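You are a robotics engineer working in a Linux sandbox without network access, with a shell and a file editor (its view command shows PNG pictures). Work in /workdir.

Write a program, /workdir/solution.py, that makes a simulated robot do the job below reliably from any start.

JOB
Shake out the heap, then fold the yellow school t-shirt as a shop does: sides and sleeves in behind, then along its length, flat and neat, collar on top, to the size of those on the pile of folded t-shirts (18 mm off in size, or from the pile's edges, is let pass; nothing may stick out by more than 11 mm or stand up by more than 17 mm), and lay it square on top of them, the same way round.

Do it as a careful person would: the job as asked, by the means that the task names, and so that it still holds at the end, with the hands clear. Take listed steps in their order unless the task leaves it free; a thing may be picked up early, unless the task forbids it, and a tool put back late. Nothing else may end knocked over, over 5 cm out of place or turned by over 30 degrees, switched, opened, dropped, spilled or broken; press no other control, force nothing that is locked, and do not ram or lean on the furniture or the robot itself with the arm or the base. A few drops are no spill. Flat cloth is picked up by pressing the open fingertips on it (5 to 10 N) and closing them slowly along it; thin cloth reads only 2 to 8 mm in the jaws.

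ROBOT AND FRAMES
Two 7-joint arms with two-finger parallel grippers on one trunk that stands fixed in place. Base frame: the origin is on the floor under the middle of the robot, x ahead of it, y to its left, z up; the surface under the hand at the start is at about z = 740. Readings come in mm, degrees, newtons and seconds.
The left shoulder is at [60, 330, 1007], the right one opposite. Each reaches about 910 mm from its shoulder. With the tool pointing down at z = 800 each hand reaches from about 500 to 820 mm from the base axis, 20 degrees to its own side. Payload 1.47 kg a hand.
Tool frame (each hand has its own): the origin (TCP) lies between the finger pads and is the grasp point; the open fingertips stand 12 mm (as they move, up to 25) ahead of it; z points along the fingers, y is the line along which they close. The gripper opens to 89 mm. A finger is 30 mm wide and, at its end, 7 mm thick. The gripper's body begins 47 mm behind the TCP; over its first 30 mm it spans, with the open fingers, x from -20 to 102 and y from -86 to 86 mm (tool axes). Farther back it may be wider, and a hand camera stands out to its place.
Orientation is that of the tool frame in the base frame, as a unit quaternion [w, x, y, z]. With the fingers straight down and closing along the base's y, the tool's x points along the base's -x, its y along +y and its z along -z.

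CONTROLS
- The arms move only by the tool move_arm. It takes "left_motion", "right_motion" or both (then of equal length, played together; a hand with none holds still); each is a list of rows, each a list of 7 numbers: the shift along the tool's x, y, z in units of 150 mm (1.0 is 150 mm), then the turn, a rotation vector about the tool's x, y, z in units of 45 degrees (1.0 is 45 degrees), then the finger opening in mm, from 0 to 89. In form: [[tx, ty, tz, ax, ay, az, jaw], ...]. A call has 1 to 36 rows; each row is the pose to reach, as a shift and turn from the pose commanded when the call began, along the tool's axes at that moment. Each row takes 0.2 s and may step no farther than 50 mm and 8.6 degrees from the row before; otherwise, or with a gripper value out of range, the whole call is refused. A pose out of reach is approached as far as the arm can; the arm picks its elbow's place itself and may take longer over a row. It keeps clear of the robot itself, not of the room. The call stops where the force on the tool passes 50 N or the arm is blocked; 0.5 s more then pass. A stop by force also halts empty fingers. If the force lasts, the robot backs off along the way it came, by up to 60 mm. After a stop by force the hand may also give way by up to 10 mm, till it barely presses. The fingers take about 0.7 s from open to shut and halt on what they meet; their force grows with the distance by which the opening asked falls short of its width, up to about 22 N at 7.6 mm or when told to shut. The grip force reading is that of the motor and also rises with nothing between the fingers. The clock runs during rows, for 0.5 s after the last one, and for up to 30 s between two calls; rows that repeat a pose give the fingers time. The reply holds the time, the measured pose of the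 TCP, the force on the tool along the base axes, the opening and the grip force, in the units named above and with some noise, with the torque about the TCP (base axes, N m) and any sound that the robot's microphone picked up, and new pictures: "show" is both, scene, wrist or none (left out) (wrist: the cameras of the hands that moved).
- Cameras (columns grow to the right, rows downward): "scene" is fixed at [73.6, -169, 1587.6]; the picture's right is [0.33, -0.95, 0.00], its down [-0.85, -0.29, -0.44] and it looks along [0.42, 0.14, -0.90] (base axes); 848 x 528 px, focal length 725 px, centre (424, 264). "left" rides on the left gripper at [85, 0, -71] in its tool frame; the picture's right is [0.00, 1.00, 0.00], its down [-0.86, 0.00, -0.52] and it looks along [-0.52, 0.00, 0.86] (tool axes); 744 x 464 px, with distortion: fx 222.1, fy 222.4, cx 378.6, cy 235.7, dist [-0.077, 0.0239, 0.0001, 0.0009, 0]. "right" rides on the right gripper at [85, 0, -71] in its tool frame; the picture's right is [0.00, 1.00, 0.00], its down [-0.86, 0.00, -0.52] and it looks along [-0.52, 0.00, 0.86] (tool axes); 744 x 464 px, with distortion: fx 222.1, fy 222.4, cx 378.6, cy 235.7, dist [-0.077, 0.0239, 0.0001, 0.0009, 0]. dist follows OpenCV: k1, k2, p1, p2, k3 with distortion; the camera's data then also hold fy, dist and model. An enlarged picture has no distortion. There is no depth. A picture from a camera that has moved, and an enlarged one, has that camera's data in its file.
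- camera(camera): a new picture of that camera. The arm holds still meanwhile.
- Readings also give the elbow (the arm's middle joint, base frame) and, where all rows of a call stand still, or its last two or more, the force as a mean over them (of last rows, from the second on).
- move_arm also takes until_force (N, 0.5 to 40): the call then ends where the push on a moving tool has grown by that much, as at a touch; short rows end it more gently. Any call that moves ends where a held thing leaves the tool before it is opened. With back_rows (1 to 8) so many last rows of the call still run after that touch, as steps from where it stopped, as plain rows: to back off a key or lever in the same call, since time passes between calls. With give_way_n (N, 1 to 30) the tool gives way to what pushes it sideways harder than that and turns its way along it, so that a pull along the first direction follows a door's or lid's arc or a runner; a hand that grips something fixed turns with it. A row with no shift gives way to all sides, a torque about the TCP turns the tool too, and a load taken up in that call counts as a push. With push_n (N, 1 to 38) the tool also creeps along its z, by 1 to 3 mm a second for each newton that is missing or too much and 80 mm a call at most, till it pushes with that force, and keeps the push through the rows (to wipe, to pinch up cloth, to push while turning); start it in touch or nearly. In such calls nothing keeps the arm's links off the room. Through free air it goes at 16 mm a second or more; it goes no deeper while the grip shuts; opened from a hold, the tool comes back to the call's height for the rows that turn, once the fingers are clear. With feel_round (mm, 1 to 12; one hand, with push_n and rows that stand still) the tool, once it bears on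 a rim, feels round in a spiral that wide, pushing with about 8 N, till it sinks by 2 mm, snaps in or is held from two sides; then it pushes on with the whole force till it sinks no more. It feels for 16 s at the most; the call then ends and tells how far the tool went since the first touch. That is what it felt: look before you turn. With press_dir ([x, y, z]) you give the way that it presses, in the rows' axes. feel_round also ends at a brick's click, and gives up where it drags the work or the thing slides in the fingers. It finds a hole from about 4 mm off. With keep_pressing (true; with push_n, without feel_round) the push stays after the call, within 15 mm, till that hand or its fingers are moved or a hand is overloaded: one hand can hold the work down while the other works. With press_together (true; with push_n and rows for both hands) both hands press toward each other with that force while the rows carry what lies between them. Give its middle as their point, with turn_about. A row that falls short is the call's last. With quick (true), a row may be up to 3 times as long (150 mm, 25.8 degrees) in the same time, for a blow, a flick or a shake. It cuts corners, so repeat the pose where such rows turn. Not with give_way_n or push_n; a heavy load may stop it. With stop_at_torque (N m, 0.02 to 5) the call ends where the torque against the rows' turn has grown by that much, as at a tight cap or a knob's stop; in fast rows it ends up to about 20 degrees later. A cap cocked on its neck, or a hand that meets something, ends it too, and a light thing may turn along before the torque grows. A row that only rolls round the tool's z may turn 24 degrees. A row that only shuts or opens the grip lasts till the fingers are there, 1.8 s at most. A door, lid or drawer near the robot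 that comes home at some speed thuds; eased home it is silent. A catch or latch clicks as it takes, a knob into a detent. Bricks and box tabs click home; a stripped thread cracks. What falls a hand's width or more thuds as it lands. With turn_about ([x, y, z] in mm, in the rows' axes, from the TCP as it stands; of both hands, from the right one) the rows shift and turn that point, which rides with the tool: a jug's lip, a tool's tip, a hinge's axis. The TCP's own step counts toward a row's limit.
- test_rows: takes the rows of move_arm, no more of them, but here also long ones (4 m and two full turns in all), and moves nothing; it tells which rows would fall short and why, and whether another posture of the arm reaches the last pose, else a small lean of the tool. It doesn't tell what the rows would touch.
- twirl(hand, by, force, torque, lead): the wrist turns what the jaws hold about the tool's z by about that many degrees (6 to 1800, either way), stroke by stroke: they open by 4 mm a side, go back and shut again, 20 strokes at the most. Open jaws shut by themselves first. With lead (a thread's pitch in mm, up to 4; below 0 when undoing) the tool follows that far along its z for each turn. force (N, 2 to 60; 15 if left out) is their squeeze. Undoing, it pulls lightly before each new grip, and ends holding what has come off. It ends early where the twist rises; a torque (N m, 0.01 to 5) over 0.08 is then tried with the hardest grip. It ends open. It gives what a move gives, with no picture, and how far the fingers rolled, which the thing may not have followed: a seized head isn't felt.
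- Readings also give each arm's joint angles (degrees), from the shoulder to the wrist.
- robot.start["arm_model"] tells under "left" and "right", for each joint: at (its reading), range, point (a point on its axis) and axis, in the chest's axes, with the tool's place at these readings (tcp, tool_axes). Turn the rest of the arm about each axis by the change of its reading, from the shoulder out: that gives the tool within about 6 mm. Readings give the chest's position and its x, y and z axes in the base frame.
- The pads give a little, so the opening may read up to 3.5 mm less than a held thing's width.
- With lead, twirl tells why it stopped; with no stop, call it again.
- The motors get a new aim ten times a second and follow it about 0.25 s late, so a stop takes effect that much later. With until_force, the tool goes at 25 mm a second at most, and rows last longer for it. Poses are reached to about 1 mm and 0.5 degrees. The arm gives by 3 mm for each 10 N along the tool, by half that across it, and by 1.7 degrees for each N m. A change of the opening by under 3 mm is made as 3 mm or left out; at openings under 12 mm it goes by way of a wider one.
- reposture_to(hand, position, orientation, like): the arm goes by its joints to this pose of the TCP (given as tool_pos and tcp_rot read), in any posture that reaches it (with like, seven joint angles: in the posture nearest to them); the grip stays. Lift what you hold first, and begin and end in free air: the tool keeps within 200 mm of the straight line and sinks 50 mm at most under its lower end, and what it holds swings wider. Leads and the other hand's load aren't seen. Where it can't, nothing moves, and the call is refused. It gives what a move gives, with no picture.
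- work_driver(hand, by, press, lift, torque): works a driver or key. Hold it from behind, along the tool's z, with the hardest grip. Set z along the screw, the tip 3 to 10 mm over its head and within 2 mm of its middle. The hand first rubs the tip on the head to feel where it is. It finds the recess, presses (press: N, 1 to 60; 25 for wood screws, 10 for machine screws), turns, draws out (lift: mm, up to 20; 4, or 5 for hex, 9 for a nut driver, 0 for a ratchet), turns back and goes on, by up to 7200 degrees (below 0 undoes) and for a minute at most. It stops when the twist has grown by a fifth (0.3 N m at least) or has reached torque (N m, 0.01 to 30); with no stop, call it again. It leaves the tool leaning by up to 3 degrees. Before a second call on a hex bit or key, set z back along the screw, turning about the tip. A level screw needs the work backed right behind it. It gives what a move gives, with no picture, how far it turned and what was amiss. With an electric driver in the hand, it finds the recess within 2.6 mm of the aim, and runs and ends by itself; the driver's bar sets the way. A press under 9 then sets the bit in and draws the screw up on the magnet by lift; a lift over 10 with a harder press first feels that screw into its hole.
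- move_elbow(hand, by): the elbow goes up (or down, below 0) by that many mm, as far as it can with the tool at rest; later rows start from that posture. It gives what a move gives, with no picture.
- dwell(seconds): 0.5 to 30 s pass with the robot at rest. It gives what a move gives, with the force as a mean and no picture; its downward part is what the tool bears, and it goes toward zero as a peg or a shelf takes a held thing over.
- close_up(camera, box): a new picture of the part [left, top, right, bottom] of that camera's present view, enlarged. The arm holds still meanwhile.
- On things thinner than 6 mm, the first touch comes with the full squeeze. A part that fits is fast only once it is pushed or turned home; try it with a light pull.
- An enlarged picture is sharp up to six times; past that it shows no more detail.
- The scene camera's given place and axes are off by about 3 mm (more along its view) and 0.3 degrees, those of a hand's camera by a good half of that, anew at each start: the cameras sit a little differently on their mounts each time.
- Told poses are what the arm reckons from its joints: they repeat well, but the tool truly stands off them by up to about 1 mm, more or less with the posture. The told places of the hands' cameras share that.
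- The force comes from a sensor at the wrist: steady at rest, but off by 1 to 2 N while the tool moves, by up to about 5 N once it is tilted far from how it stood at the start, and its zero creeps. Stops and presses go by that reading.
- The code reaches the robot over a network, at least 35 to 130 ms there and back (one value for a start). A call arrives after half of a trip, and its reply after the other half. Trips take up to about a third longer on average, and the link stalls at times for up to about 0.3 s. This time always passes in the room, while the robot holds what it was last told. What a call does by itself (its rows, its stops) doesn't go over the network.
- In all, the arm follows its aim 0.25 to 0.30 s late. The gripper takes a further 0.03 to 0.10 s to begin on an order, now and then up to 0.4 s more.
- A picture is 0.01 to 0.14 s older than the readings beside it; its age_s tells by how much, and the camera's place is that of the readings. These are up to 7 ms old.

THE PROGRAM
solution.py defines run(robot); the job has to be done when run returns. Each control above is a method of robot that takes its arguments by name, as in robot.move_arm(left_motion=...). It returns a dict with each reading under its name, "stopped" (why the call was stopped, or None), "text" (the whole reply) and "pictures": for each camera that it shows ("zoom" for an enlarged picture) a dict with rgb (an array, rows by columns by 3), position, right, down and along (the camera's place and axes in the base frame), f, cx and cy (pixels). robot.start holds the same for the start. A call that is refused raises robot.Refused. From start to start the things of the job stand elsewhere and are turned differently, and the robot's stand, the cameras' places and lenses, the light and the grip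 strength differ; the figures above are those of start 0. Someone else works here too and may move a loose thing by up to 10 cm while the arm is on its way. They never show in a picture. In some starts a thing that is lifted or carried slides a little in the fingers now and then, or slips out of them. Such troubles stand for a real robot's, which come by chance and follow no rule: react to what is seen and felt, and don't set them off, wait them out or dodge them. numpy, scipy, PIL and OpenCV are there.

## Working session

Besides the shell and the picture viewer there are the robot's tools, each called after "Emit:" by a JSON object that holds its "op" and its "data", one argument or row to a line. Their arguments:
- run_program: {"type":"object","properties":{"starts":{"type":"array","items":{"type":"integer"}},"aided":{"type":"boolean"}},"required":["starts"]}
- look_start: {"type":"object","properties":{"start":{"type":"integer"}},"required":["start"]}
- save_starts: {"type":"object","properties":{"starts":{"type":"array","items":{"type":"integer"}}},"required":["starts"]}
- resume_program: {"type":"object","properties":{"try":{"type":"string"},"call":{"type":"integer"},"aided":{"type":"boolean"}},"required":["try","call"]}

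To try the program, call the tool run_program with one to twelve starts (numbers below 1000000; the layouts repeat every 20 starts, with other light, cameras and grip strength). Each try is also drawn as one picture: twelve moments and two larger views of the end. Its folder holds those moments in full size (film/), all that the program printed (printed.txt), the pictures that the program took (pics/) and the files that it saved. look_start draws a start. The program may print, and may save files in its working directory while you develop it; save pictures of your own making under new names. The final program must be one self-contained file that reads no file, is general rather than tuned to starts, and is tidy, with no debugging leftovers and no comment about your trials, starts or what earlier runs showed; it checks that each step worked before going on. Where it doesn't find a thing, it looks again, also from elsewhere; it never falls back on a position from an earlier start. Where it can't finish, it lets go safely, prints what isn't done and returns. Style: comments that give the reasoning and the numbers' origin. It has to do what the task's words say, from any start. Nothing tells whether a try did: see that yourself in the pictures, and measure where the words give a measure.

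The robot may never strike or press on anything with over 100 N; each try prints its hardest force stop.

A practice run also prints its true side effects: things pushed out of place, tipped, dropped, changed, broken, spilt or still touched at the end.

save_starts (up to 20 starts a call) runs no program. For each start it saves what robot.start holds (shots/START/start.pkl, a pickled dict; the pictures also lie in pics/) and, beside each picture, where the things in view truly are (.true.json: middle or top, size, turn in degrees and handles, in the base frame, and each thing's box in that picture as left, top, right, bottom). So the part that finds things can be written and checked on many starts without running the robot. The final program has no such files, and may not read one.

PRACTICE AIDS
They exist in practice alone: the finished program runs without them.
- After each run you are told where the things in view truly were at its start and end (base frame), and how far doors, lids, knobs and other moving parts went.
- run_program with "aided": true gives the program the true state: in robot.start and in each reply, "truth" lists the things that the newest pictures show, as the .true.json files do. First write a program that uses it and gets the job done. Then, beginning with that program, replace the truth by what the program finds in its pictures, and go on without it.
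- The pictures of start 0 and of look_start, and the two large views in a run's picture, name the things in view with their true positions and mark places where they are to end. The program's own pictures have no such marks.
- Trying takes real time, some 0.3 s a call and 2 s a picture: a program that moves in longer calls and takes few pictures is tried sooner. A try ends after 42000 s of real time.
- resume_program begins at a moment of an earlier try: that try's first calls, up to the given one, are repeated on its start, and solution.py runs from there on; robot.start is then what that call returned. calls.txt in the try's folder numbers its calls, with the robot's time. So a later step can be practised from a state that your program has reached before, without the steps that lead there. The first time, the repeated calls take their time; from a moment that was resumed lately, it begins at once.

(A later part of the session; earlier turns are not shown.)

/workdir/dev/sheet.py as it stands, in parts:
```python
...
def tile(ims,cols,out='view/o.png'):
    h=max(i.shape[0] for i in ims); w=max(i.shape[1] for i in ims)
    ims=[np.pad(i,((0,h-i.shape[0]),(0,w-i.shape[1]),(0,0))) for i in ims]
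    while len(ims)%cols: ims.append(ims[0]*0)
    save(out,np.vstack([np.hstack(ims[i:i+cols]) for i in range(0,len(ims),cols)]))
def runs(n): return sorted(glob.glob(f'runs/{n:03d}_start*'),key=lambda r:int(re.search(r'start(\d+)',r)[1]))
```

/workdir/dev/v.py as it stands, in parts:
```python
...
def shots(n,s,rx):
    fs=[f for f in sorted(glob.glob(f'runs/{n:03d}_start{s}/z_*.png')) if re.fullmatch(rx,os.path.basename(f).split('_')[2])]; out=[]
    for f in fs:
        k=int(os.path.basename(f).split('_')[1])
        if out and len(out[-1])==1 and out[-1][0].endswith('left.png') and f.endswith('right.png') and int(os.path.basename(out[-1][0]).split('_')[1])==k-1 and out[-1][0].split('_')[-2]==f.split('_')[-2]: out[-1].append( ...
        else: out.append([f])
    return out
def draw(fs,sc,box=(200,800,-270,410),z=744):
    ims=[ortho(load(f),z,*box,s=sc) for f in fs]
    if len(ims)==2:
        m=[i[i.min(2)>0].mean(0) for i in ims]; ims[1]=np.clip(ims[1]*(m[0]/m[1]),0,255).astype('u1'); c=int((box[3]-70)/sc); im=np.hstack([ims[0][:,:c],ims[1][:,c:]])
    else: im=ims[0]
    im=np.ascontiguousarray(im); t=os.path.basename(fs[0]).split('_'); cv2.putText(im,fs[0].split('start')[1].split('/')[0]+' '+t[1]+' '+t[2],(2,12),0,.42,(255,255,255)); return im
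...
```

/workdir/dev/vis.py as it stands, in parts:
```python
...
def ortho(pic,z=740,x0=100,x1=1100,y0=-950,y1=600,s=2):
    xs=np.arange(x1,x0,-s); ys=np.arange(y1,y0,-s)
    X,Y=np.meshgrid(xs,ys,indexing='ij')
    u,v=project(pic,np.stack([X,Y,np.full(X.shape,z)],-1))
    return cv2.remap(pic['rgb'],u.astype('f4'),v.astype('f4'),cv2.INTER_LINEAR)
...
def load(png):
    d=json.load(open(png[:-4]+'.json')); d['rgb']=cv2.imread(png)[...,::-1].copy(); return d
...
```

View /workdir/view/o.png

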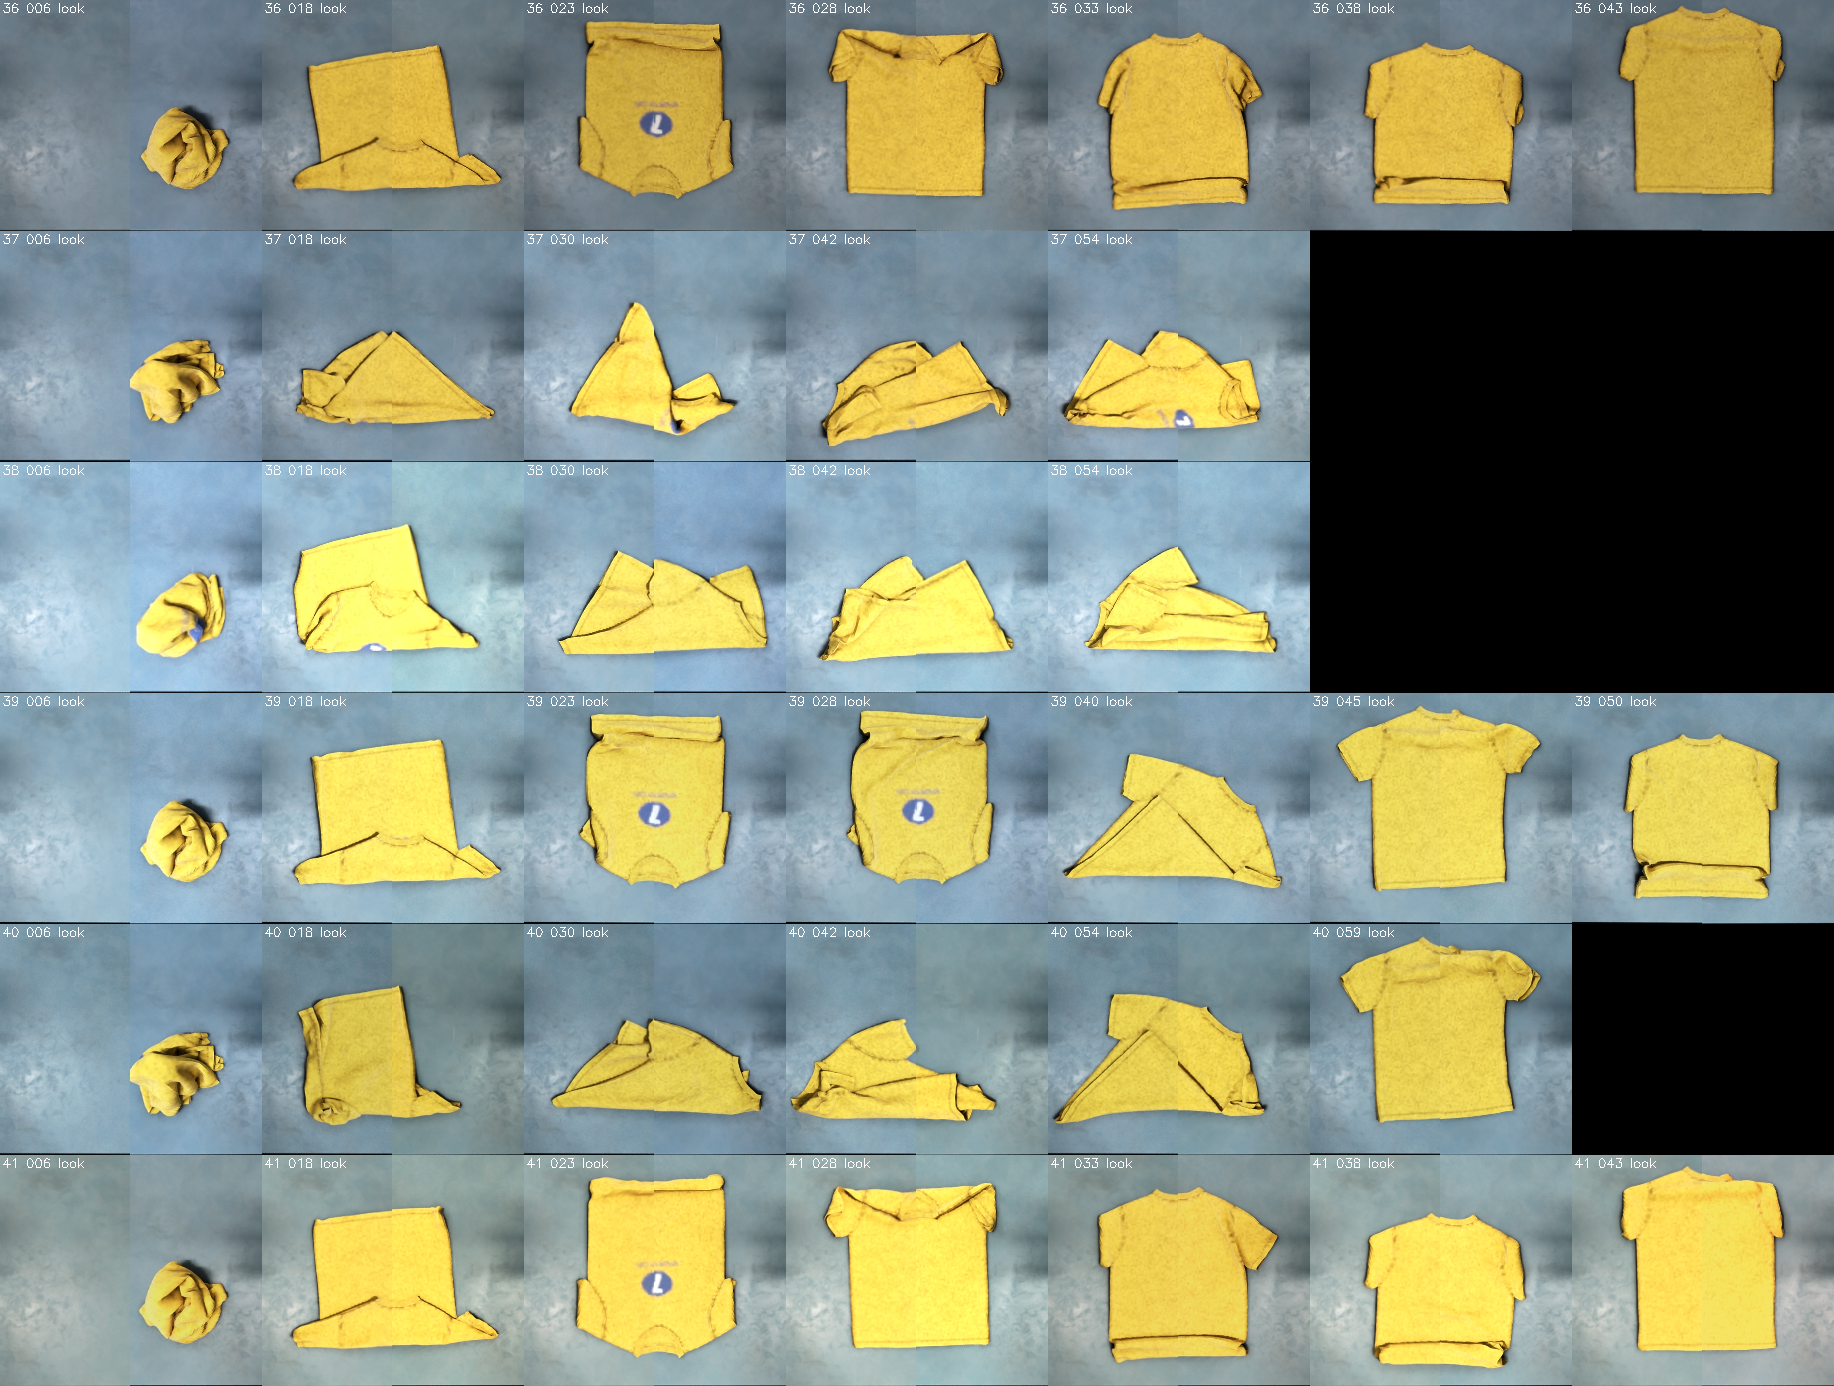

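```bash
cd /workdir; python dev/v.py 11 42,43,44,45,46,47 look 7 2.6; for s in 42 43 44 45 46 47; do grep "FIT" runs/011_start$s/log.txt | tail -1; done; grep -n "def ortho" -A12 dev/vis.py; sed -n 1,60p runs/011_start36/log.txt | cut -c1-170
```

```text
FIT {'top': (0.95, -178), 'hem': (0.92, 180), 'body': (0.88, -178)} ['shake', 'top', 'hem', 'hem', 'top', 'hem', 'hem', 'top', 'hem']
FIT {'top': (0.88, 174), 'hem': (0.86, -176), 'body': (0.86, 178)} ['shake', 'shake', 'top', 'hem']
FIT {'top': (0.5, -164), 'hem': (0.36, 47), 'body': (0.0, 137)} ['shake', 'shake', 'shake', 'shake', 'shake']
FIT {'top': (1.0, 138), 'hem': (0.34, -15), 'body': (0.4, 136)} ['shake', 'hem', 'top', 'hem', 'shake', 'shake']
FIT {'top': (0.0, 68), 'hem': (0.32, 73), 'body': (0.03, 99)} ['shake', 'shake', 'shake', 'shake']
FIT {'top': (0.45, 172), 'hem': (1.0, -179), 'body': (0.83, 180)} ['shake', 'hem', 'top', 'hem', 'hem', 'top', 'hem', 'hem', 'top']
14:def ortho(pic,z=740,x0=100,x1=1100,y0=-950,y1=600,s=2):
15-    xs=np.arange(x1,x0,-s); ys=np.arange(y1,y0,-s)
16-    X,Y=np.meshgrid(xs,ys,indexing='ij')
17-    u,v=project(pic,np.stack([X,Y,np.full(X.shape,z)],-1))
18-    return cv2.remap(pic['rgb'],u.astype('f4'),v.astype('f4'),cv2.INTER_LINEAR)
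19-def grid(im,x1=1100,y1=600,s=2,step=100):
20-    im=im.copy()
21-    for x in range(int(x1//step*step),int(x1-im.shape[0]*s),-step):
22-        r=int((x1-x)/s); im[r,::4]=255; cv2.putText(im,str(x),(0,r),0,.35,(255,255,255))
23-    for y in range(int(y1//step*step),int(y1-im.shape[1]*s),-step):
24-        c=int((y1-y)/s); im[::4,c]=255; cv2.putText(im,str(y),(c,10),0,.35,(255,255,255))
25-    return im
26-def load(png):
VAR {'hem': 'side', 'sleeve': 150, 'bite': 60, 'arc': 0.33, 'follow': 0}
  #1 reposture t 5.4
  #2 reposture t 11.1
  #3 rows 2 t 12.9 dt 1.8 real 8 gap 528 
      left [480.0, 450.0, 1120.0, 270.0, 0.0, -12.0, 89.0] off [0.0, 0.6, -0.4] open 88.8 F [-0.1, -0.2, 0.1]
      right [450.0, -460.0, 1100.0, -270.0, 0.0, 0.0, 89.0] off [1.1, 2.2, -0.4] open 88.8 F [-0.2, 0.0, 0.2]
SNAP pile n 4 own [[432.0, -150.0, 742.0], [402.0, -105.0, 742.0], [410.0, 28.0, 741.0], [483.0, -96.0, 745.0]] neck [427.0, -48.0, 798.0] open 0.2 top 859.0 mid [420.0, 
BLUE [451.0, -461.0, 771.0] -26.0
BOX [446.3, -466.4] 61.7 size [202.6, 227.0] out lo [3.9, 5.4] out hi [5.7, 2.9]
PILE neck [0.007, 0.031]
BOX [446.1, -466.8] -26.7 size [227.5, 203.6] out lo [3.0, 3.0] out hi [3.8, 3.7]
  #5 rows 2 t 15.4 dt 2.5 real 9 gap 472 
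      left [480.0, 340.0, 1120.0, 270.0, 0.0, -12.0, 89.0] off [-0.5, 0.4, 0.0] open 88.8 F [0.0, -0.2, 0.0]
      right [480.0, -200.0, 1120.0, -270.0, 0.0, 12.0, 89.0] off [0.5, -2.6, 0.8] open 88.8 F [0.1, -0.1, 0.0]
SNAP look n 6 own [[432.0, -150.0, 742.0], [402.0, -105.0, 742.0], [410.0, 28.0, 741.0], [483.0, -96.0, 745.0]] neck [427.0, -48.0, 798.0] open 0.2 top 859.0 mid [420.0, 
FIT {'top': (0.38, 153), 'hem': (0.0, -26), 'body': (0.26, 153)} []
PINCH tip [('left', [393.0, 18.0], 274)]
  #8 rows 15 t 22.0 dt 6.6 real 286 gap 353 
      left [393.2, 18.0, 777.1, 273.9, 0.0, 0.0, 0.0] off [-0.6, -0.0, 0.0] open 5.2 F [-0.1, -0.2, -0.2]
      right [480.0, -480.0, 1120.0, -270.0, 0.0, 12.0, 89.0] off [0.3, -0.1, 0.2] open 88.8 F [-0.2, -0.2, 0.3]
  #9 rows 26 t 29.6 dt 7.6 real 357 gap 216 
      left [420.0, 490.0, 830.0, 270.0, 0.0, 0.0, 0.0] off [1.4, -1.3, 0.8] open 5.2 F [-0.1, 0.1, -0.1]
      right [430.0, -150.0, 1120.0, -270.0, 0.0, 12.0, 89.0] off [0.2, -0.9, -0.2] open 88.8 F [0.0, -0.2, 0.1]
SNAP tail n 10 own [[460.0, 25.0, 742.0], [443.0, 174.0, 773.0], [421.0, 502.0, 805.0], [367.0, 12.0, 744.0]] neck [450.0, 237.0, 770.0] open 0.3 top 833.0 mid [418.0, 23
PINCH tail [('right', [377.0, 20.0], -273)]
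  #11 rows 14 t 39.9 dt 10.3 real 516 gap 306 
      right [377.0, 20.0, 777.1, -273.3, 0.0, 0.0, 0.0] off [0.2, 0.2, -0.2] open 4.8 F [-0.1, 0.1, 0.1]
  #12 rows 5 t 42.4 dt 2.5 real 114 gap 326 
      left [480.0, 306.0, 1150.0, 270.0, 0.0, 0.0, 0.0] off [0.4, 1.2, -1.0] open 5.2 F [-0.1, -0.4, -0.2]
      right [480.0, -166.0, 1150.0, -270.0, 0.0, 0.0, 0.0] off [0.8, 1.1, 0.0] open 4.8 F [0.5, 0.1, -0.1]
  #13 rows 16 t 44.7 dt 2.3 real 96 gap 372 stopped in row 7 (left hand): the force on the tool changed by as much as was asked; the commanded pose now lies on the row's 
      left [480.0, 400.0, 1150.0, 270.0, 0.0, 0.0, 0.0] off [0.6, -61.2, -1.1] open 5.2 F [-0.1, -2.6, -0.6]
      right [480.0, -260.0, 1150.0, -270.0, 0.0, 0.0, 0.0] off [0.5, 62.5, -0.8] open 4.8 F [0.1, 2.7, 0.0]
stretched to 526.3
  #14 rows 18 t 50.2 dt 5.5 real 183 gap 398 
      left [340.0, 333.2, 785.0, 270.0, 0.0, 0.0, 60.0] off [-1.7, 0.3, 1.3] open 59.5 F [-0.1, 0.1, 0.1]
      right [340.0, -193.2, 785.0, -270.0, 0.0, 0.0, 60.0] off [0.9, 0.2, -0.1] open 60.0 F [0.2, -0.1, 0.2]
  #15 rows 3 t 51.5 dt 1.3 real 5 gap 410 
      left [480.0, 340.0, 1120.0, 270.0, 0.0, -12.0, 89.0] off [-0.8, -0.6, 1.0] open 88.3 F [0.2, 0.4, 0.3]
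      right [480.0, -200.0, 1120.0, -270.0, 0.0, 12.0, 89.0] off [-0.7, -0.3, 0.5] open 88.8 F [-0.1, -0.3, 0.5]
  #16 reposture t 52.4
  #17 reposture t 54.1
SNAP look n 18 own [[681.0, -46.0, 742.0], [626.0, 292.0, 751.0], [343.0, 323.0, 741.0], [332.0, -201.0, 747.0]] neck [427.0, 58.0, 746.0] open 0.7 top 766.0 mid [433.0, 
FIT {'top': (0.0, 8), 'hem': (1.0, 9), 'body': (0.59, 9)} ['shake']
PINCH hem [('left', [609.0, 263.0], 189), ('right', [656.0, -31.0], -171)]
  #20 rows 16 t 59.3 dt 5.2 real 94 gap 188 
      left [609.1, 263.4, 776.6, 189.2, 0.0, 0.0, 0.0] off [-0.1, -0.6, -0.1] open 3.6 F [-0.2, -0.2, -0.1]
      right [656.2, -31.3, 776.6, -170.8, 0.0, 0.0, 0.0] off [0.1, 0.0, 0.2] open 2.4 F [0.1, -0.1, 0.0]
  #21 rows 27 t 66.2 dt 6.9 real 225 gap 188 
      left [715.0, 222.2, 771.6, 180.1, 0.0, 0.0, 0.0] off [0.0, -0.1, -0.9] open 3.6 F [0.0, -0.2, -0.1]
      right [715.0, -82.2, 771.6, -179.9, 0.0, 0.0, 0.0] off [-0.1, 0.4, 0.5] open 2.4 F [0.2, -0.1, 1.0]
  #22 rows 10 t 69.8 dt 3.6 real 69 gap 208 
      left [480.0, 340.0, 1120.0, 270.0, 0.0, -12.0, 89.0] off [0.1, 0.0, -0.3] open 88.8 F [-0.3, -0.1, 0.0]
      right [480.0, -200.0, 1120.0, -270.0, 0.0, 12.0, 89.0] off [-0.3, -0.3, 0.9] open 88.8 F [0.1, -0.2, 0.2]
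SNAP look n 23 own [[736.0, -91.0, 742.0], [739.0, 249.0, 742.0], [401.0, 208.0, 741.0], [394.0, -63.0, 742.0]] neck [302.0, 71.0, 742.0] open 0.8 top 772.0 mid [518.0, 7
FIT {'top': (0.95, -1), 'hem': (0.98, -1), 'body': (0.98, 1)} ['shake', 'hem']
FLAT length 451.2 span -202.8 197.1 outside 1188.0 mid [523.6, 71.2]
FACE badge 3568.0 neck 0.0
FACE badge 3516.0 neck 0.0
FACE badge 3516.0 neck 0.0
```

View /workdir/view/o.png

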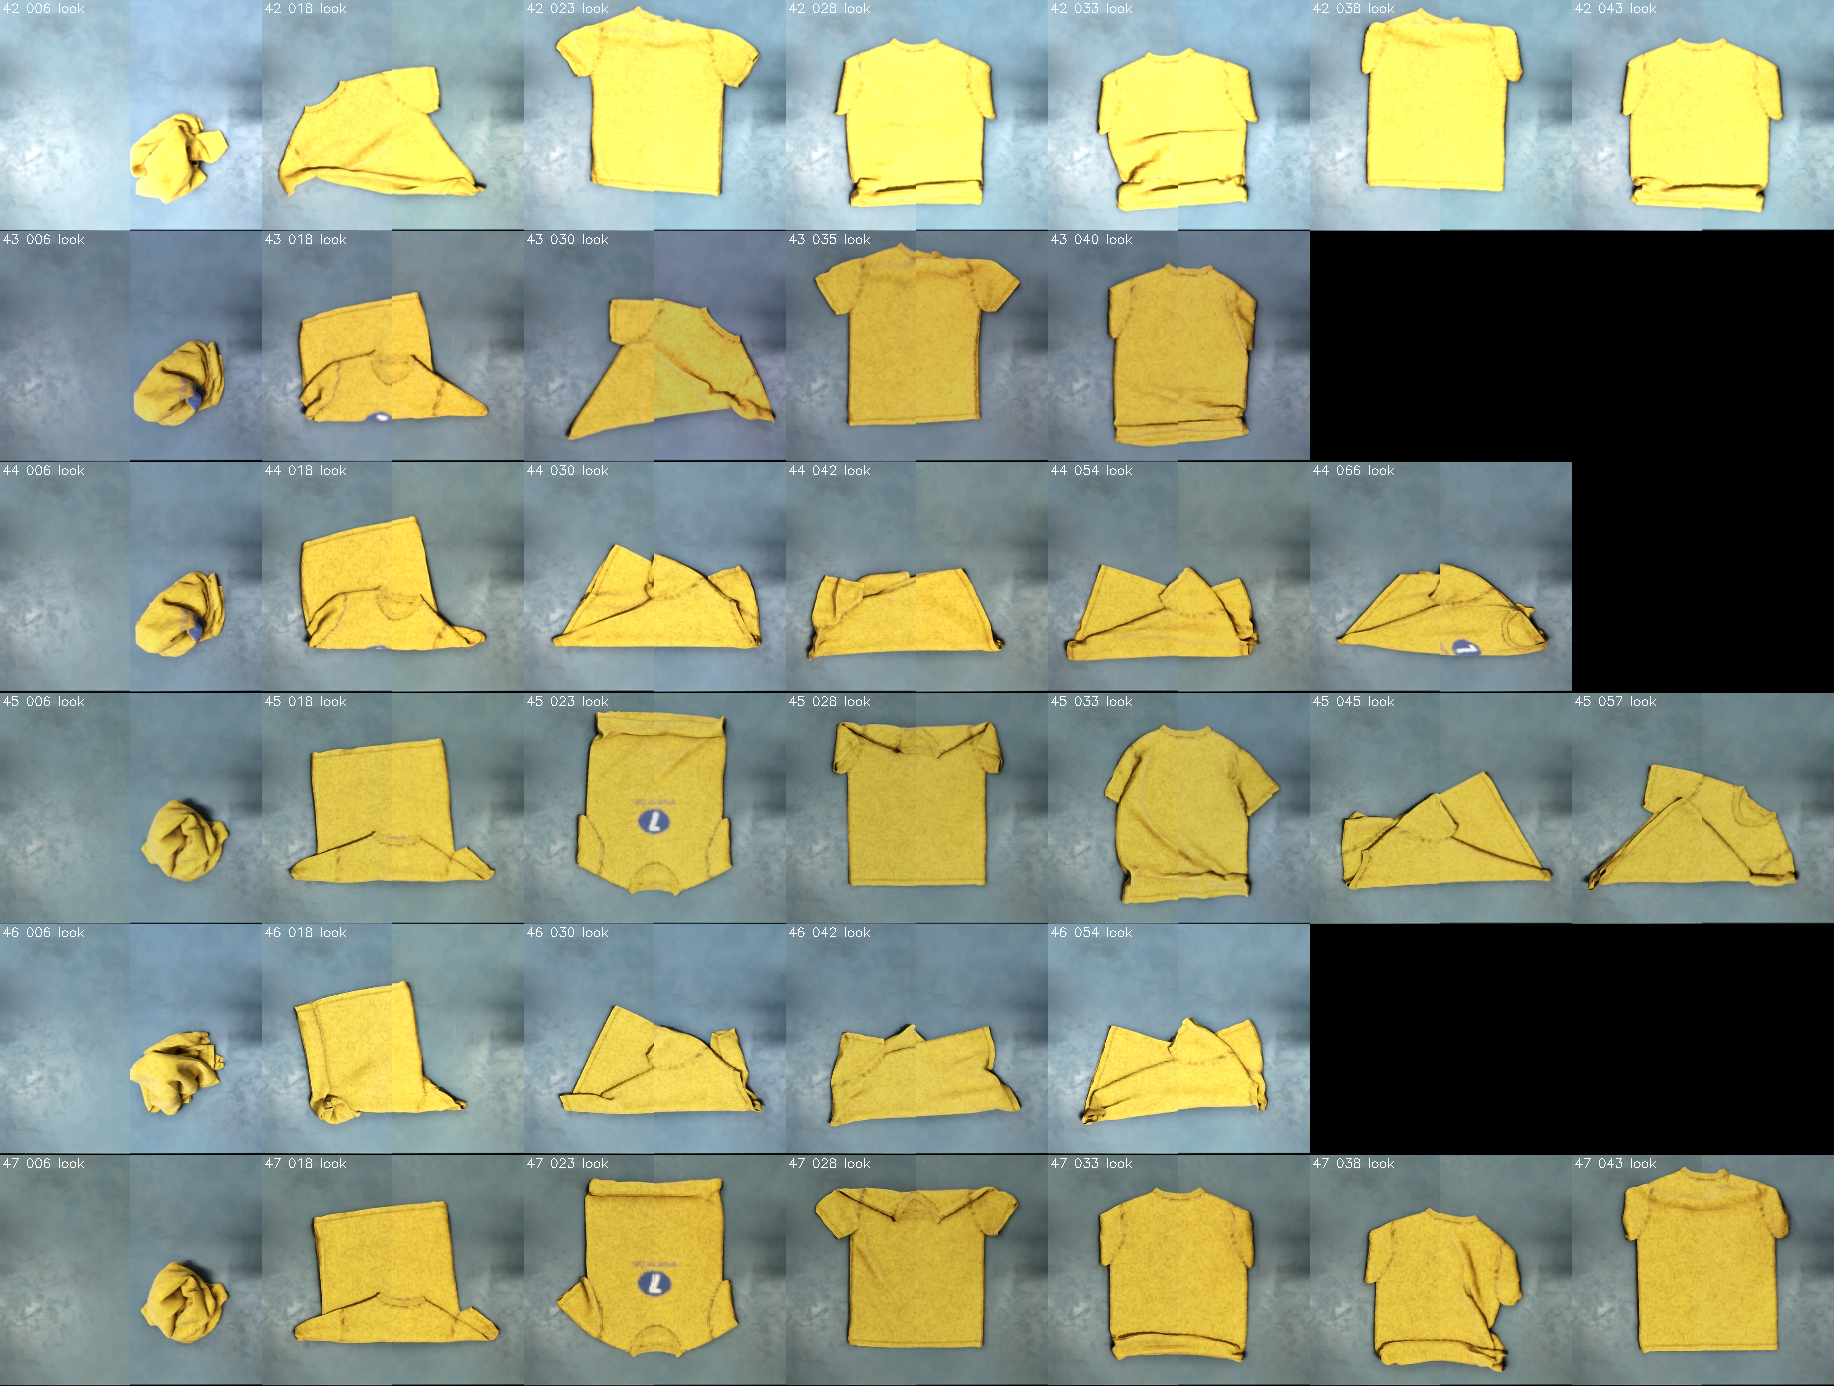

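```bash
cd /workdir; ls runs/011_start43/z_*.png | sed 's/.*z_//' | tr '\n' ' '; echo; grep -E "PINCH|BOX|WIDTHS|TOW|RESULT|own \[[-0-9.]+,|planned|NUDGE|FOLLOW|FLAT" runs/011_start43/log.txt | cut -c1-220; python - <<'E'
import sys; sys.path.insert(0,'dev')
from v import *
ims=[draw(fs,1.5,(230,790,-200,340)) for fs in shots(11,43,'look')[-1:]+shots(11,43,'hems|sleeves|unstroked|folded')]
ims+=[draw(fs,1.0,(270,640,-650,-280),z=790) for fs in shots(11,43,'arrived|placed')]
tile(ims,5)
E
```

```text
004_pile_right.png 006_look_left.png 007_look_right.png 010_tail_right.png 018_look_left.png 019_look_right.png 022_tail_right.png 030_look_left.png 031_look_right.png 035_look_left.png 036_look_right.png 040_look_left.png 041_look_right.png 044_hemfold_left.png 047_hemfold_right.png 049_hems_left.png 050_hems_right.png 053_sleevefold_left.png 056_sleevefold_right.png 058_sleeves_left.png 059_sleeves_right.png 062_length_left.png 063_length_right.png 065_unstroked_right.png 067_folded_right.png 069_stereo_left.png 070_stereo_right.png 072_pile_right.png 075_midway_left.png 076_midway_left.png 078_arrived_right.png 079_arrived_left.png 081_placed_right.png 083_stereo_right.png 087_placed_right.png 089_stereo_right.png 
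BOX [470.9, -433.3] 2.4 size [225.6, 203.1] out lo [4.2, 3.4] out hi [5.7, 4.6]
BOX [470.9, -433.3] 2.4 size [225.6, 203.1] out lo [4.2, 3.4] out hi [5.7, 4.6]
PINCH tip [('left', [496.0, -133.0], 150)]
PINCH tail [('right', [412.0, 94.0], -277)]
PINCH tip [('left', [618.0, 16.0], 153)]
PINCH tail [('right', [358.0, -14.0], -297)]
PINCH shoulders [('left', [596.0, 110.0], 233), ('right', [365.0, -194.0], -307)]
PINCH hem [('left', [322.0, 220.0], 182), ('right', [333.0, -65.0], -178)]
FLAT length 466.6 span -194.6 187.3 outside 796.0 mid [477.7, 61.7]
PINCH hemfold [('left', [273.0, 211.0], 178)]
PINCH hemfold [('right', [282.0, -82.0], -182)]
PINCH sleevefold [('left', [592.0, 217.0], 178)]
PINCH sleevefold [('right', [581.0, -97.0], -182)]
BOX [472.8, 63.0] 177.5 size [452.0, 215.5] out lo [14.4, 7.6] out hi [10.2, 15.6]
WIDTHS [(103, 98), (107, 103), (106, 109), (108, 113), (112, 121), (116, 122), (117, 120), (113, 104), (107, 101)]
PINCH length [('left', [660.0, 137.0], 268), ('right', [653.0, -23.0], -272)]
BOX [366.2, 66.0] -177.3 size [229.2, 235.7] out lo [7.3, 12.2] out hi [1.7, 13.4]
BOX [366.3, 66.9] -177.4 size [229.0, 236.7] out lo [7.1, 11.1] out hi [1.9, 12.3]
BOX [471.4, -433.3] 2.5 size [227.0, 202.7] out lo [3.9, 3.7] out hi [4.4, 4.6]
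BOX [471.4, -433.3] 2.5 size [227.0, 202.7] out lo [3.9, 3.7] out hi [4.4, 4.6]
own [-90.8, -86.7]
TOW 180 800 800 steer 47 stretch 23 strike 0 over 0 run 1053
PINCH tow [('right', [453.0, 158.0], -42)]
own [-90.8, -86.7]
TOW 180 800 800 steer 47 stretch 23 strike 0 over 0 run 1053
planned [691.0, -185.8] 46.5
BOX [698.3, -165.9] 49.0 size [231.8, 240.1] out lo [22.7, 13.4] out hi [1.2, 19.4]
own [-114.3, -90.2]
TOW 10 200 620 steer 46 stretch 0 strike 0 over 0 run 398
BOX [458.0, -416.9] 5.0 size [238.3, 220.6] out lo [6.1, 9.2] out hi [3.1, 10.8]
FOLLOW [0.0, 0.0] 0.0 showing 2968.0
RESULT off [-15.6, 14.9] turn 2.5 size [238.3, 220.6] bulge 10.8 error 20.6
NUDGE [90.7, -73.7] pull [22.1, -7.1] residual 4.7
PINCH nudge [('right', [555.0, -482.0], -310)]
BOX [458.8, -420.4] 1.9 size [237.3, 226.6] out lo [5.6, 6.5] out hi [8.5, 10.8]
FOLLOW [0.0, 0.0] 0.0 showing 1936.0
RESULT off [-15.1, 11.4] turn -0.6 size [237.3, 226.6] bulge 10.8 error 16.2
```

View /workdir/view/o.png

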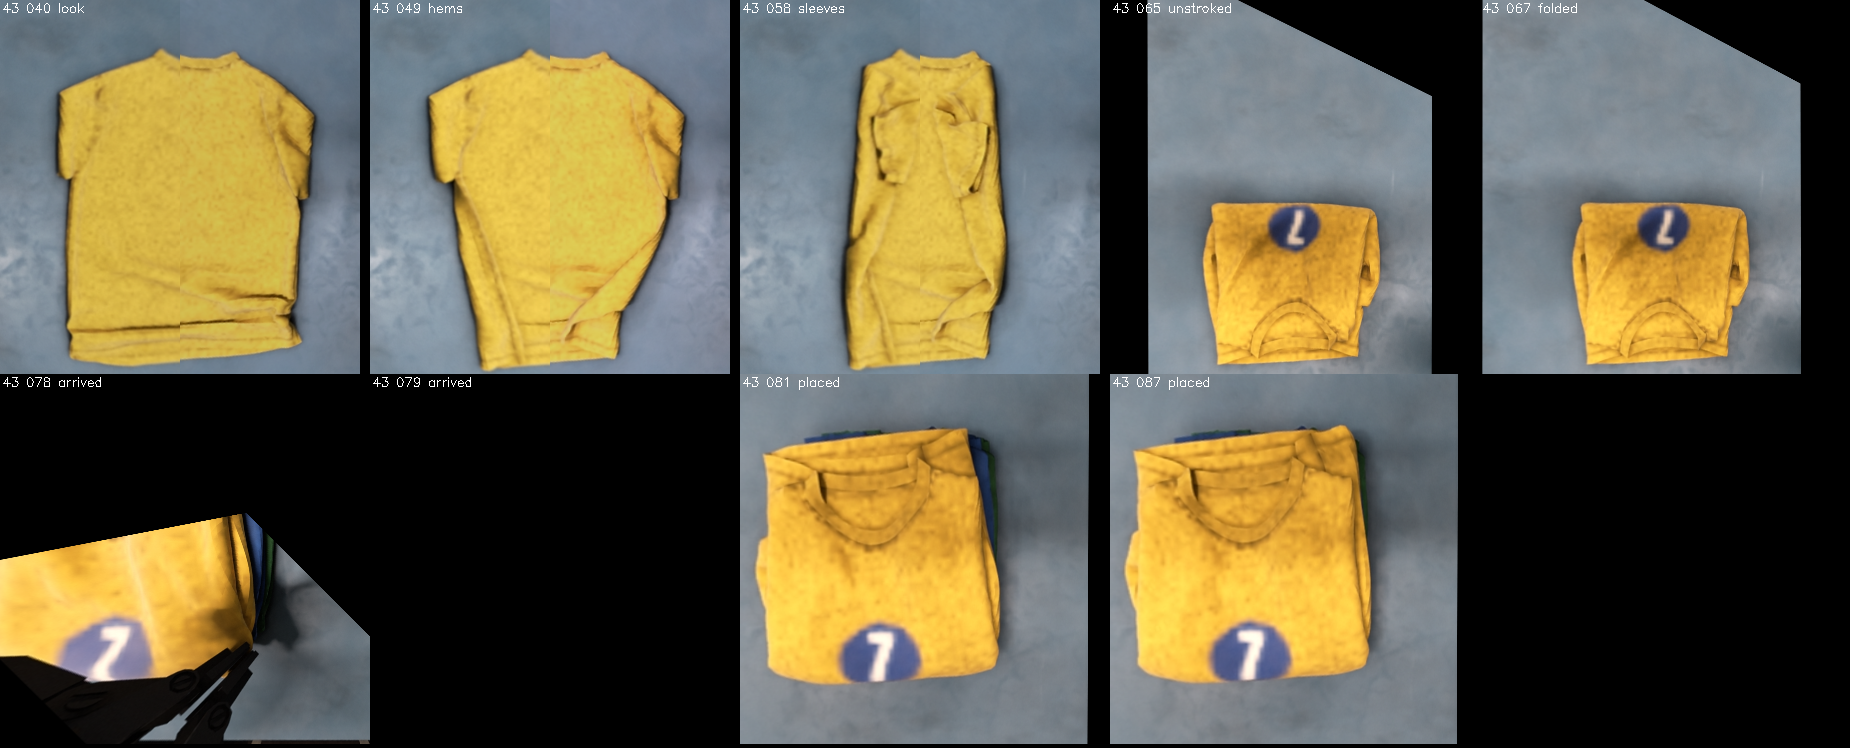

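```bash
cd /workdir; ls runs/009_start2/ | tr '\n' ' '; echo; ls runs/008_start1/ | tr '\n' ' '; grep -n "def side_fold\|def fold_side\|def fold" -A32 dev/e6.py | head -120
```

```text
calls.txt film film.png log.txt pics printed.txt solution.py z_folded_right.json z_folded_right.png z_hemleft_over_left.json z_hemleft_over_left.png z_hemleft_pinch0_left.json z_hemleft_pinch0_left.png z_hemright_over_right.json z_hemright_over_right.png z_hemright_pinch0_right.json z_hemright_pinch0_right.png z_hems_left.json z_hems_left.png z_hems_right.json z_hems_right.png z_lay0_pinch0_left.json z_lay0_pinch0_left.png z_lay0_pinch0_right.json z_lay0_pinch0_right.png z_lay1_mid_left.json z_lay1_mid_left.png z_lay1_mid_right.json z_lay1_mid_right.png z_lay1_pinch0_left.json z_lay1_pinch0_left.png z_lay1_pinch0_right.json z_lay1_pinch0_right.png z_lay2_pinch0_left.json z_lay2_pinch0_left.png z_lay2_pinch0_right.json z_lay2_pinch0_right.png z_length_over_left.json z_length_over_left.png z_length_over_right.json z_length_over_right.png z_length_pinch0_left.json z_length_pinch0_left.png z_length_pinch0_right.json z_length_pinch0_right.png z_look0_left.json z_look0_left.png z_look0_right.json z_look0_right.png z_look1_left.json z_look1_left.png z_look1_right.json z_look1_right.png z_look2_left.json z_look2_left.png z_look2_right.json z_look2_right.png z_look3_left.json z_look3_left.png z_look3_right.json z_look3_right.png z_placed0_right.json z_placed0_right.png z_placed1_right.json z_placed1_right.png z_sleeveleft_over_left.json z_sleeveleft_over_left.png z_sleeveleft_pinch0_left.json z_sleeveleft_pinch0_left.png z_sleeveright_over_right.json z_sleeveright_over_right.png z_sleeveright_pinch0_right.json z_sleeveright_pinch0_right.png z_strip_left.json z_strip_left.png z_strip_right.json z_strip_right.png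 z_tow0_left.json z_tow0_left.png z_tow1_left.json z_tow1_left.png z_tow2_left.json z_tow2_left.png z_tow_pinch0_right.json z_tow_pinch0_right.png z_tow_pinch1_right.json z_tow_pinch1_right.png 
calls.txt film film.png log.txt pics printed.txt solution.py 45:def fold_over(A,moves,end,sweep,n,tag,before=(),shape='low'):
46-    """moves: (grip, target)"""
47-    G=[m[0] for m in moves]; park={h:view_pose(h,SIDE[h]*400) for h in HANDS if h not in [g.hand for g in G]}
48-    def carry():
49-        arcs={g.hand:arc(g,to,end,n,shape) for g,to in moves}
50-        return [{h:a[k] for h,a in arcs.items()}|{'step':140} for k in range(n)]
51-    choose_yaws(A,G,carry,park=park); log('FOLD',tag,[(g.hand,g.spot.round().tolist(),to.round().tolist(),round(g.yaw)) for g,to in moves])
52-    spots=[g.spot.copy() for g in G]
53-    pinch(A,G,tag,before,park)
54-    moves=[(g,to-(g.spot-s)) for (g,to),s in zip(moves,spots)]
55-    A.go(*carry())
56-    for g in G: zoom(A,g.hand,[250,130,510,330],tag+'_over')
57-    return release_legs(A,{g.hand:unit(to-g.spot) for g,to in moves},end,sweep)
58-CREASE=110.
59-def side_move(view,f,part,k,hand):
60-    L=f.local(view.P)*[1,k]; inward=-k*perp(f.axis)
61-    if part=='hem':
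62-        bite,jaw=28,45; hem=np.percentile(L[(L[:,1]>100),0],99.5); near=L[abs(L[:,0]-hem+35)<10]
63-        edge=near[:,1].max(); spot=(hem-22,edge-bite); to=(hem-22,2*CREASE-(edge-bite))
64-    else:
65-        bite,jaw=38,52; near=L[(L[:,0]<330)]
66-        T=near[np.argmax(near[:,1]+.1*near[:,0])]; spot=(T[0]+10,T[1]-bite); to=(135,2*CREASE-(267-bite))
67-    return [(Grip(hand,f.place((spot[0],k*spot[1])),inward,jaw),f.place((to[0],k*to[1])))]
68-def run(robot):
69-    log('VAR',VAR)
70-    try: job(robot)
71-    except Exception as e: print('failed',repr(e)[:200]); log(traceback.format_exc())
72-def job(robot):
73-    A=Arms(robot); pile=truth(A,'blue')
74-    c=GRID[biggest(yellow_map(robot.start['pictures']['right'],790)&yellow_map(robot.start['pictures']['left'],790))].mean(0)
75-    A.go(dict(right=A.at('right',c,930,-180,89),left=view_pose('left',520,430),step=140),dict(right=A.at('right',c,800,-180,89)),dict(right=A.at('right',jaw=0,xy=c,z=800,yaw=-180)))
76-    hi=A.at('right',(440,200),1220,-230)
77-    A.go({'right':A.at('right',z=950),'step':90},{'right':hi,'step':120},*shake({'right':hi}),{'right':A.at('right',(440,240),1050,-230),'step':90},
```

```bash
cd /workdir; python - <<'E'
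import sys; sys.path.insert(0,'dev')
from v import *
ims=[]
for r in runs(9):
    for t in ('hems','strip'):
        fs=[f'{r}/z_{t}_{h}.png' for h in ('left','right')]
        if all(os.path.exists(f) for f in fs):
            a=[ortho(load(f),744,220,800,-200,330,s=1.8) for f in fs]
            m=[i[i.min(2)>0].mean(0) for i in a]; a[1]=np.clip(a[1]*(m[0]/m[1]),0,255).astype('u1'); c=int((330-60)/1.8)
            im=np.ascontiguousarray(np.hstack([a[0][:,:c],a[1][:,c:]])); cv2.putText(im,r[-7:]+t,(2,12),0,.42,(255,255,255)); ims.append(im)
tile(ims,6)
E
grep -n "def arc" -A14 dev/e6.py; grep -h "VAR\|FOLD" runs/009_start*/log.txt | cut -c1-150
```

```text
38:def arc(g,to,end,n,shape):
39-    out=[]; D=np.linalg.norm(to-g.spot)
40-    for k in range(1,n+1):
41-        a=np.pi*k/n; u=(1-np.cos(a))/2; up=D*np.sin(a)*(.42 if shape=='high' else .33)
42-        if shape=='tri': u=k/n; up=D*min(u*1.15,.44,(1-u)*1.1)
43-        out.append(tips_at(g.hand,g.spot+(to-g.spot)*u,12+(end-12)*u+up,g.yaw,0))
44-    return out
45-def fold_over(A,moves,end,sweep,n,tag,before=(),shape='low'):
46-    """moves: (grip, target)"""
47-    G=[m[0] for m in moves]; park={h:view_pose(h,SIDE[h]*400) for h in HANDS if h not in [g.hand for g in G]}
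48-    def carry():
49-        arcs={g.hand:arc(g,to,end,n,shape) for g,to in moves}
50-        return [{h:a[k] for h,a in arcs.items()}|{'step':140} for k in range(n)]
51-    choose_yaws(A,G,carry,park=park); log('FOLD',tag,[(g.hand,g.spot.round().tolist(),to.round().tolist(),round(g.yaw)) for g,to in moves])
52-    spots=[g.spot.copy() for g in G]
VAR {'length': 'flip', 'corner': 30, 'press': 3}
VAR {'length': 'tri', 'corner': 42, 'press': 3}
FOLD hemleft [('left', [678.0, 190.0], [680.0, 115.0], 181)]
FOLD hemright [('right', [669.0, -104.0], [668.0, -31.0], -179)]
FOLD sleeveleft [('left', [399.0, 228.0], [387.0, 28.0], 181)]
FOLD sleeveright [('right', [335.0, -148.0], [387.0, 46.0], -179)]
FOLD length [('left', [296.0, 104.0], [642.0, 124.0], 273), ('right', [306.0, -58.0], [652.0, -38.0], -267)]
VAR {'length': 'tri', 'corner': 30, 'press': 7}
VAR {'length': 'high', 'corner': 42, 'press': 7}
VAR {'length': 'high', 'corner': 30, 'press': 7}
FOLD hemleft [('left', [682.0, 188.0], [683.0, 118.0], 181)]
FOLD hemright [('right', [676.0, -104.0], [675.0, -30.0], -179)]
FOLD sleeveleft [('left', [384.0, 248.0], [379.0, 31.0], 181)]
FOLD sleeveright [('right', [356.0, -172.0], [379.0, 49.0], -179)]
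FOLD length [('left', [297.0, 134.0], [651.0, 126.0], 269), ('right', [293.0, -42.0], [648.0, -49.0], -271)]
VAR {'length': 'flip', 'corner': 42, 'press': 7}
FOLD hemleft [('left', [674.0, 180.0], [672.0, 96.0], 179)]
FOLD hemright [('right', [667.0, -122.0], [669.0, -42.0], -181)]
FOLD sleeveleft [('left', [375.0, 204.0], [362.0, 25.0], 179)]
FOLD sleeveright [('right', [343.0, -154.0], [363.0, 43.0], -181)]
FOLD length [('left', [668.0, 89.0], [265.0, 98.0], 269), ('right', [664.0, -62.0], [262.0, -53.0], -271)]
VAR {'length': 'tri', 'corner': 30, 'press': 3}
FOLD hemleft [('left', [260.0, 185.0], [258.0, 117.0], 179)]
FOLD hemright [('right', [260.0, -104.0], [262.0, -35.0], -181)]
FOLD sleeveleft [('left', [531.0, 238.0], [559.0, 24.0], 179)]
FOLD sleeveright [('right', [547.0, -164.0], [559.0, 42.0], -181)]
FOLD length [('left', [621.0, 121.0], [275.0, 112.0], 272), ('right', [625.0, -37.0], [279.0, -46.0], -268)]
VAR {'length': 'high', 'corner': 42, 'press': 3}
VAR {'length': 'flip', 'corner': 30, 'press': 7}
FOLD hemleft [('left', [658.0, 182.0], [658.0, 100.0], 180)]
FOLD hemright [('right', [656.0, -118.0], [656.0, -40.0], -180)]
FOLD sleeveleft [('left', [356.0, 210.0], [364.0, 22.0], 180)]
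FOLD sleeveright [('right', [568.0, 12.0], [364.0, 40.0], -180)]
FOLD length [('left', [413.0, 55.0], [253.0, 119.0], 248), ('right', [341.0, -123.0], [182.0, -58.0], -292)]
VAR {'length': 'tri', 'corner': 42, 'press': 7}
VAR {'length': 'high', 'corner': 30, 'press': 3}
VAR {'length': 'flip', 'corner': 42, 'press': 3}
FOLD hemleft [('left', [664.0, 184.0], [664.0, 100.0], 180)]
FOLD hemright [('right', [656.0, -118.0], [656.0, -38.0], -180)]
FOLD sleeveleft [('left', [356.0, 226.0], [360.0, 23.0], 180)]
FOLD sleeveright [('right', [392.0, -146.0], [360.0, 41.0], -180)]
FOLD length [('left', [641.0, 127.0], [251.0, 121.0], 271), ('right', [644.0, -40.0], [254.0, -46.0], -269)]
```

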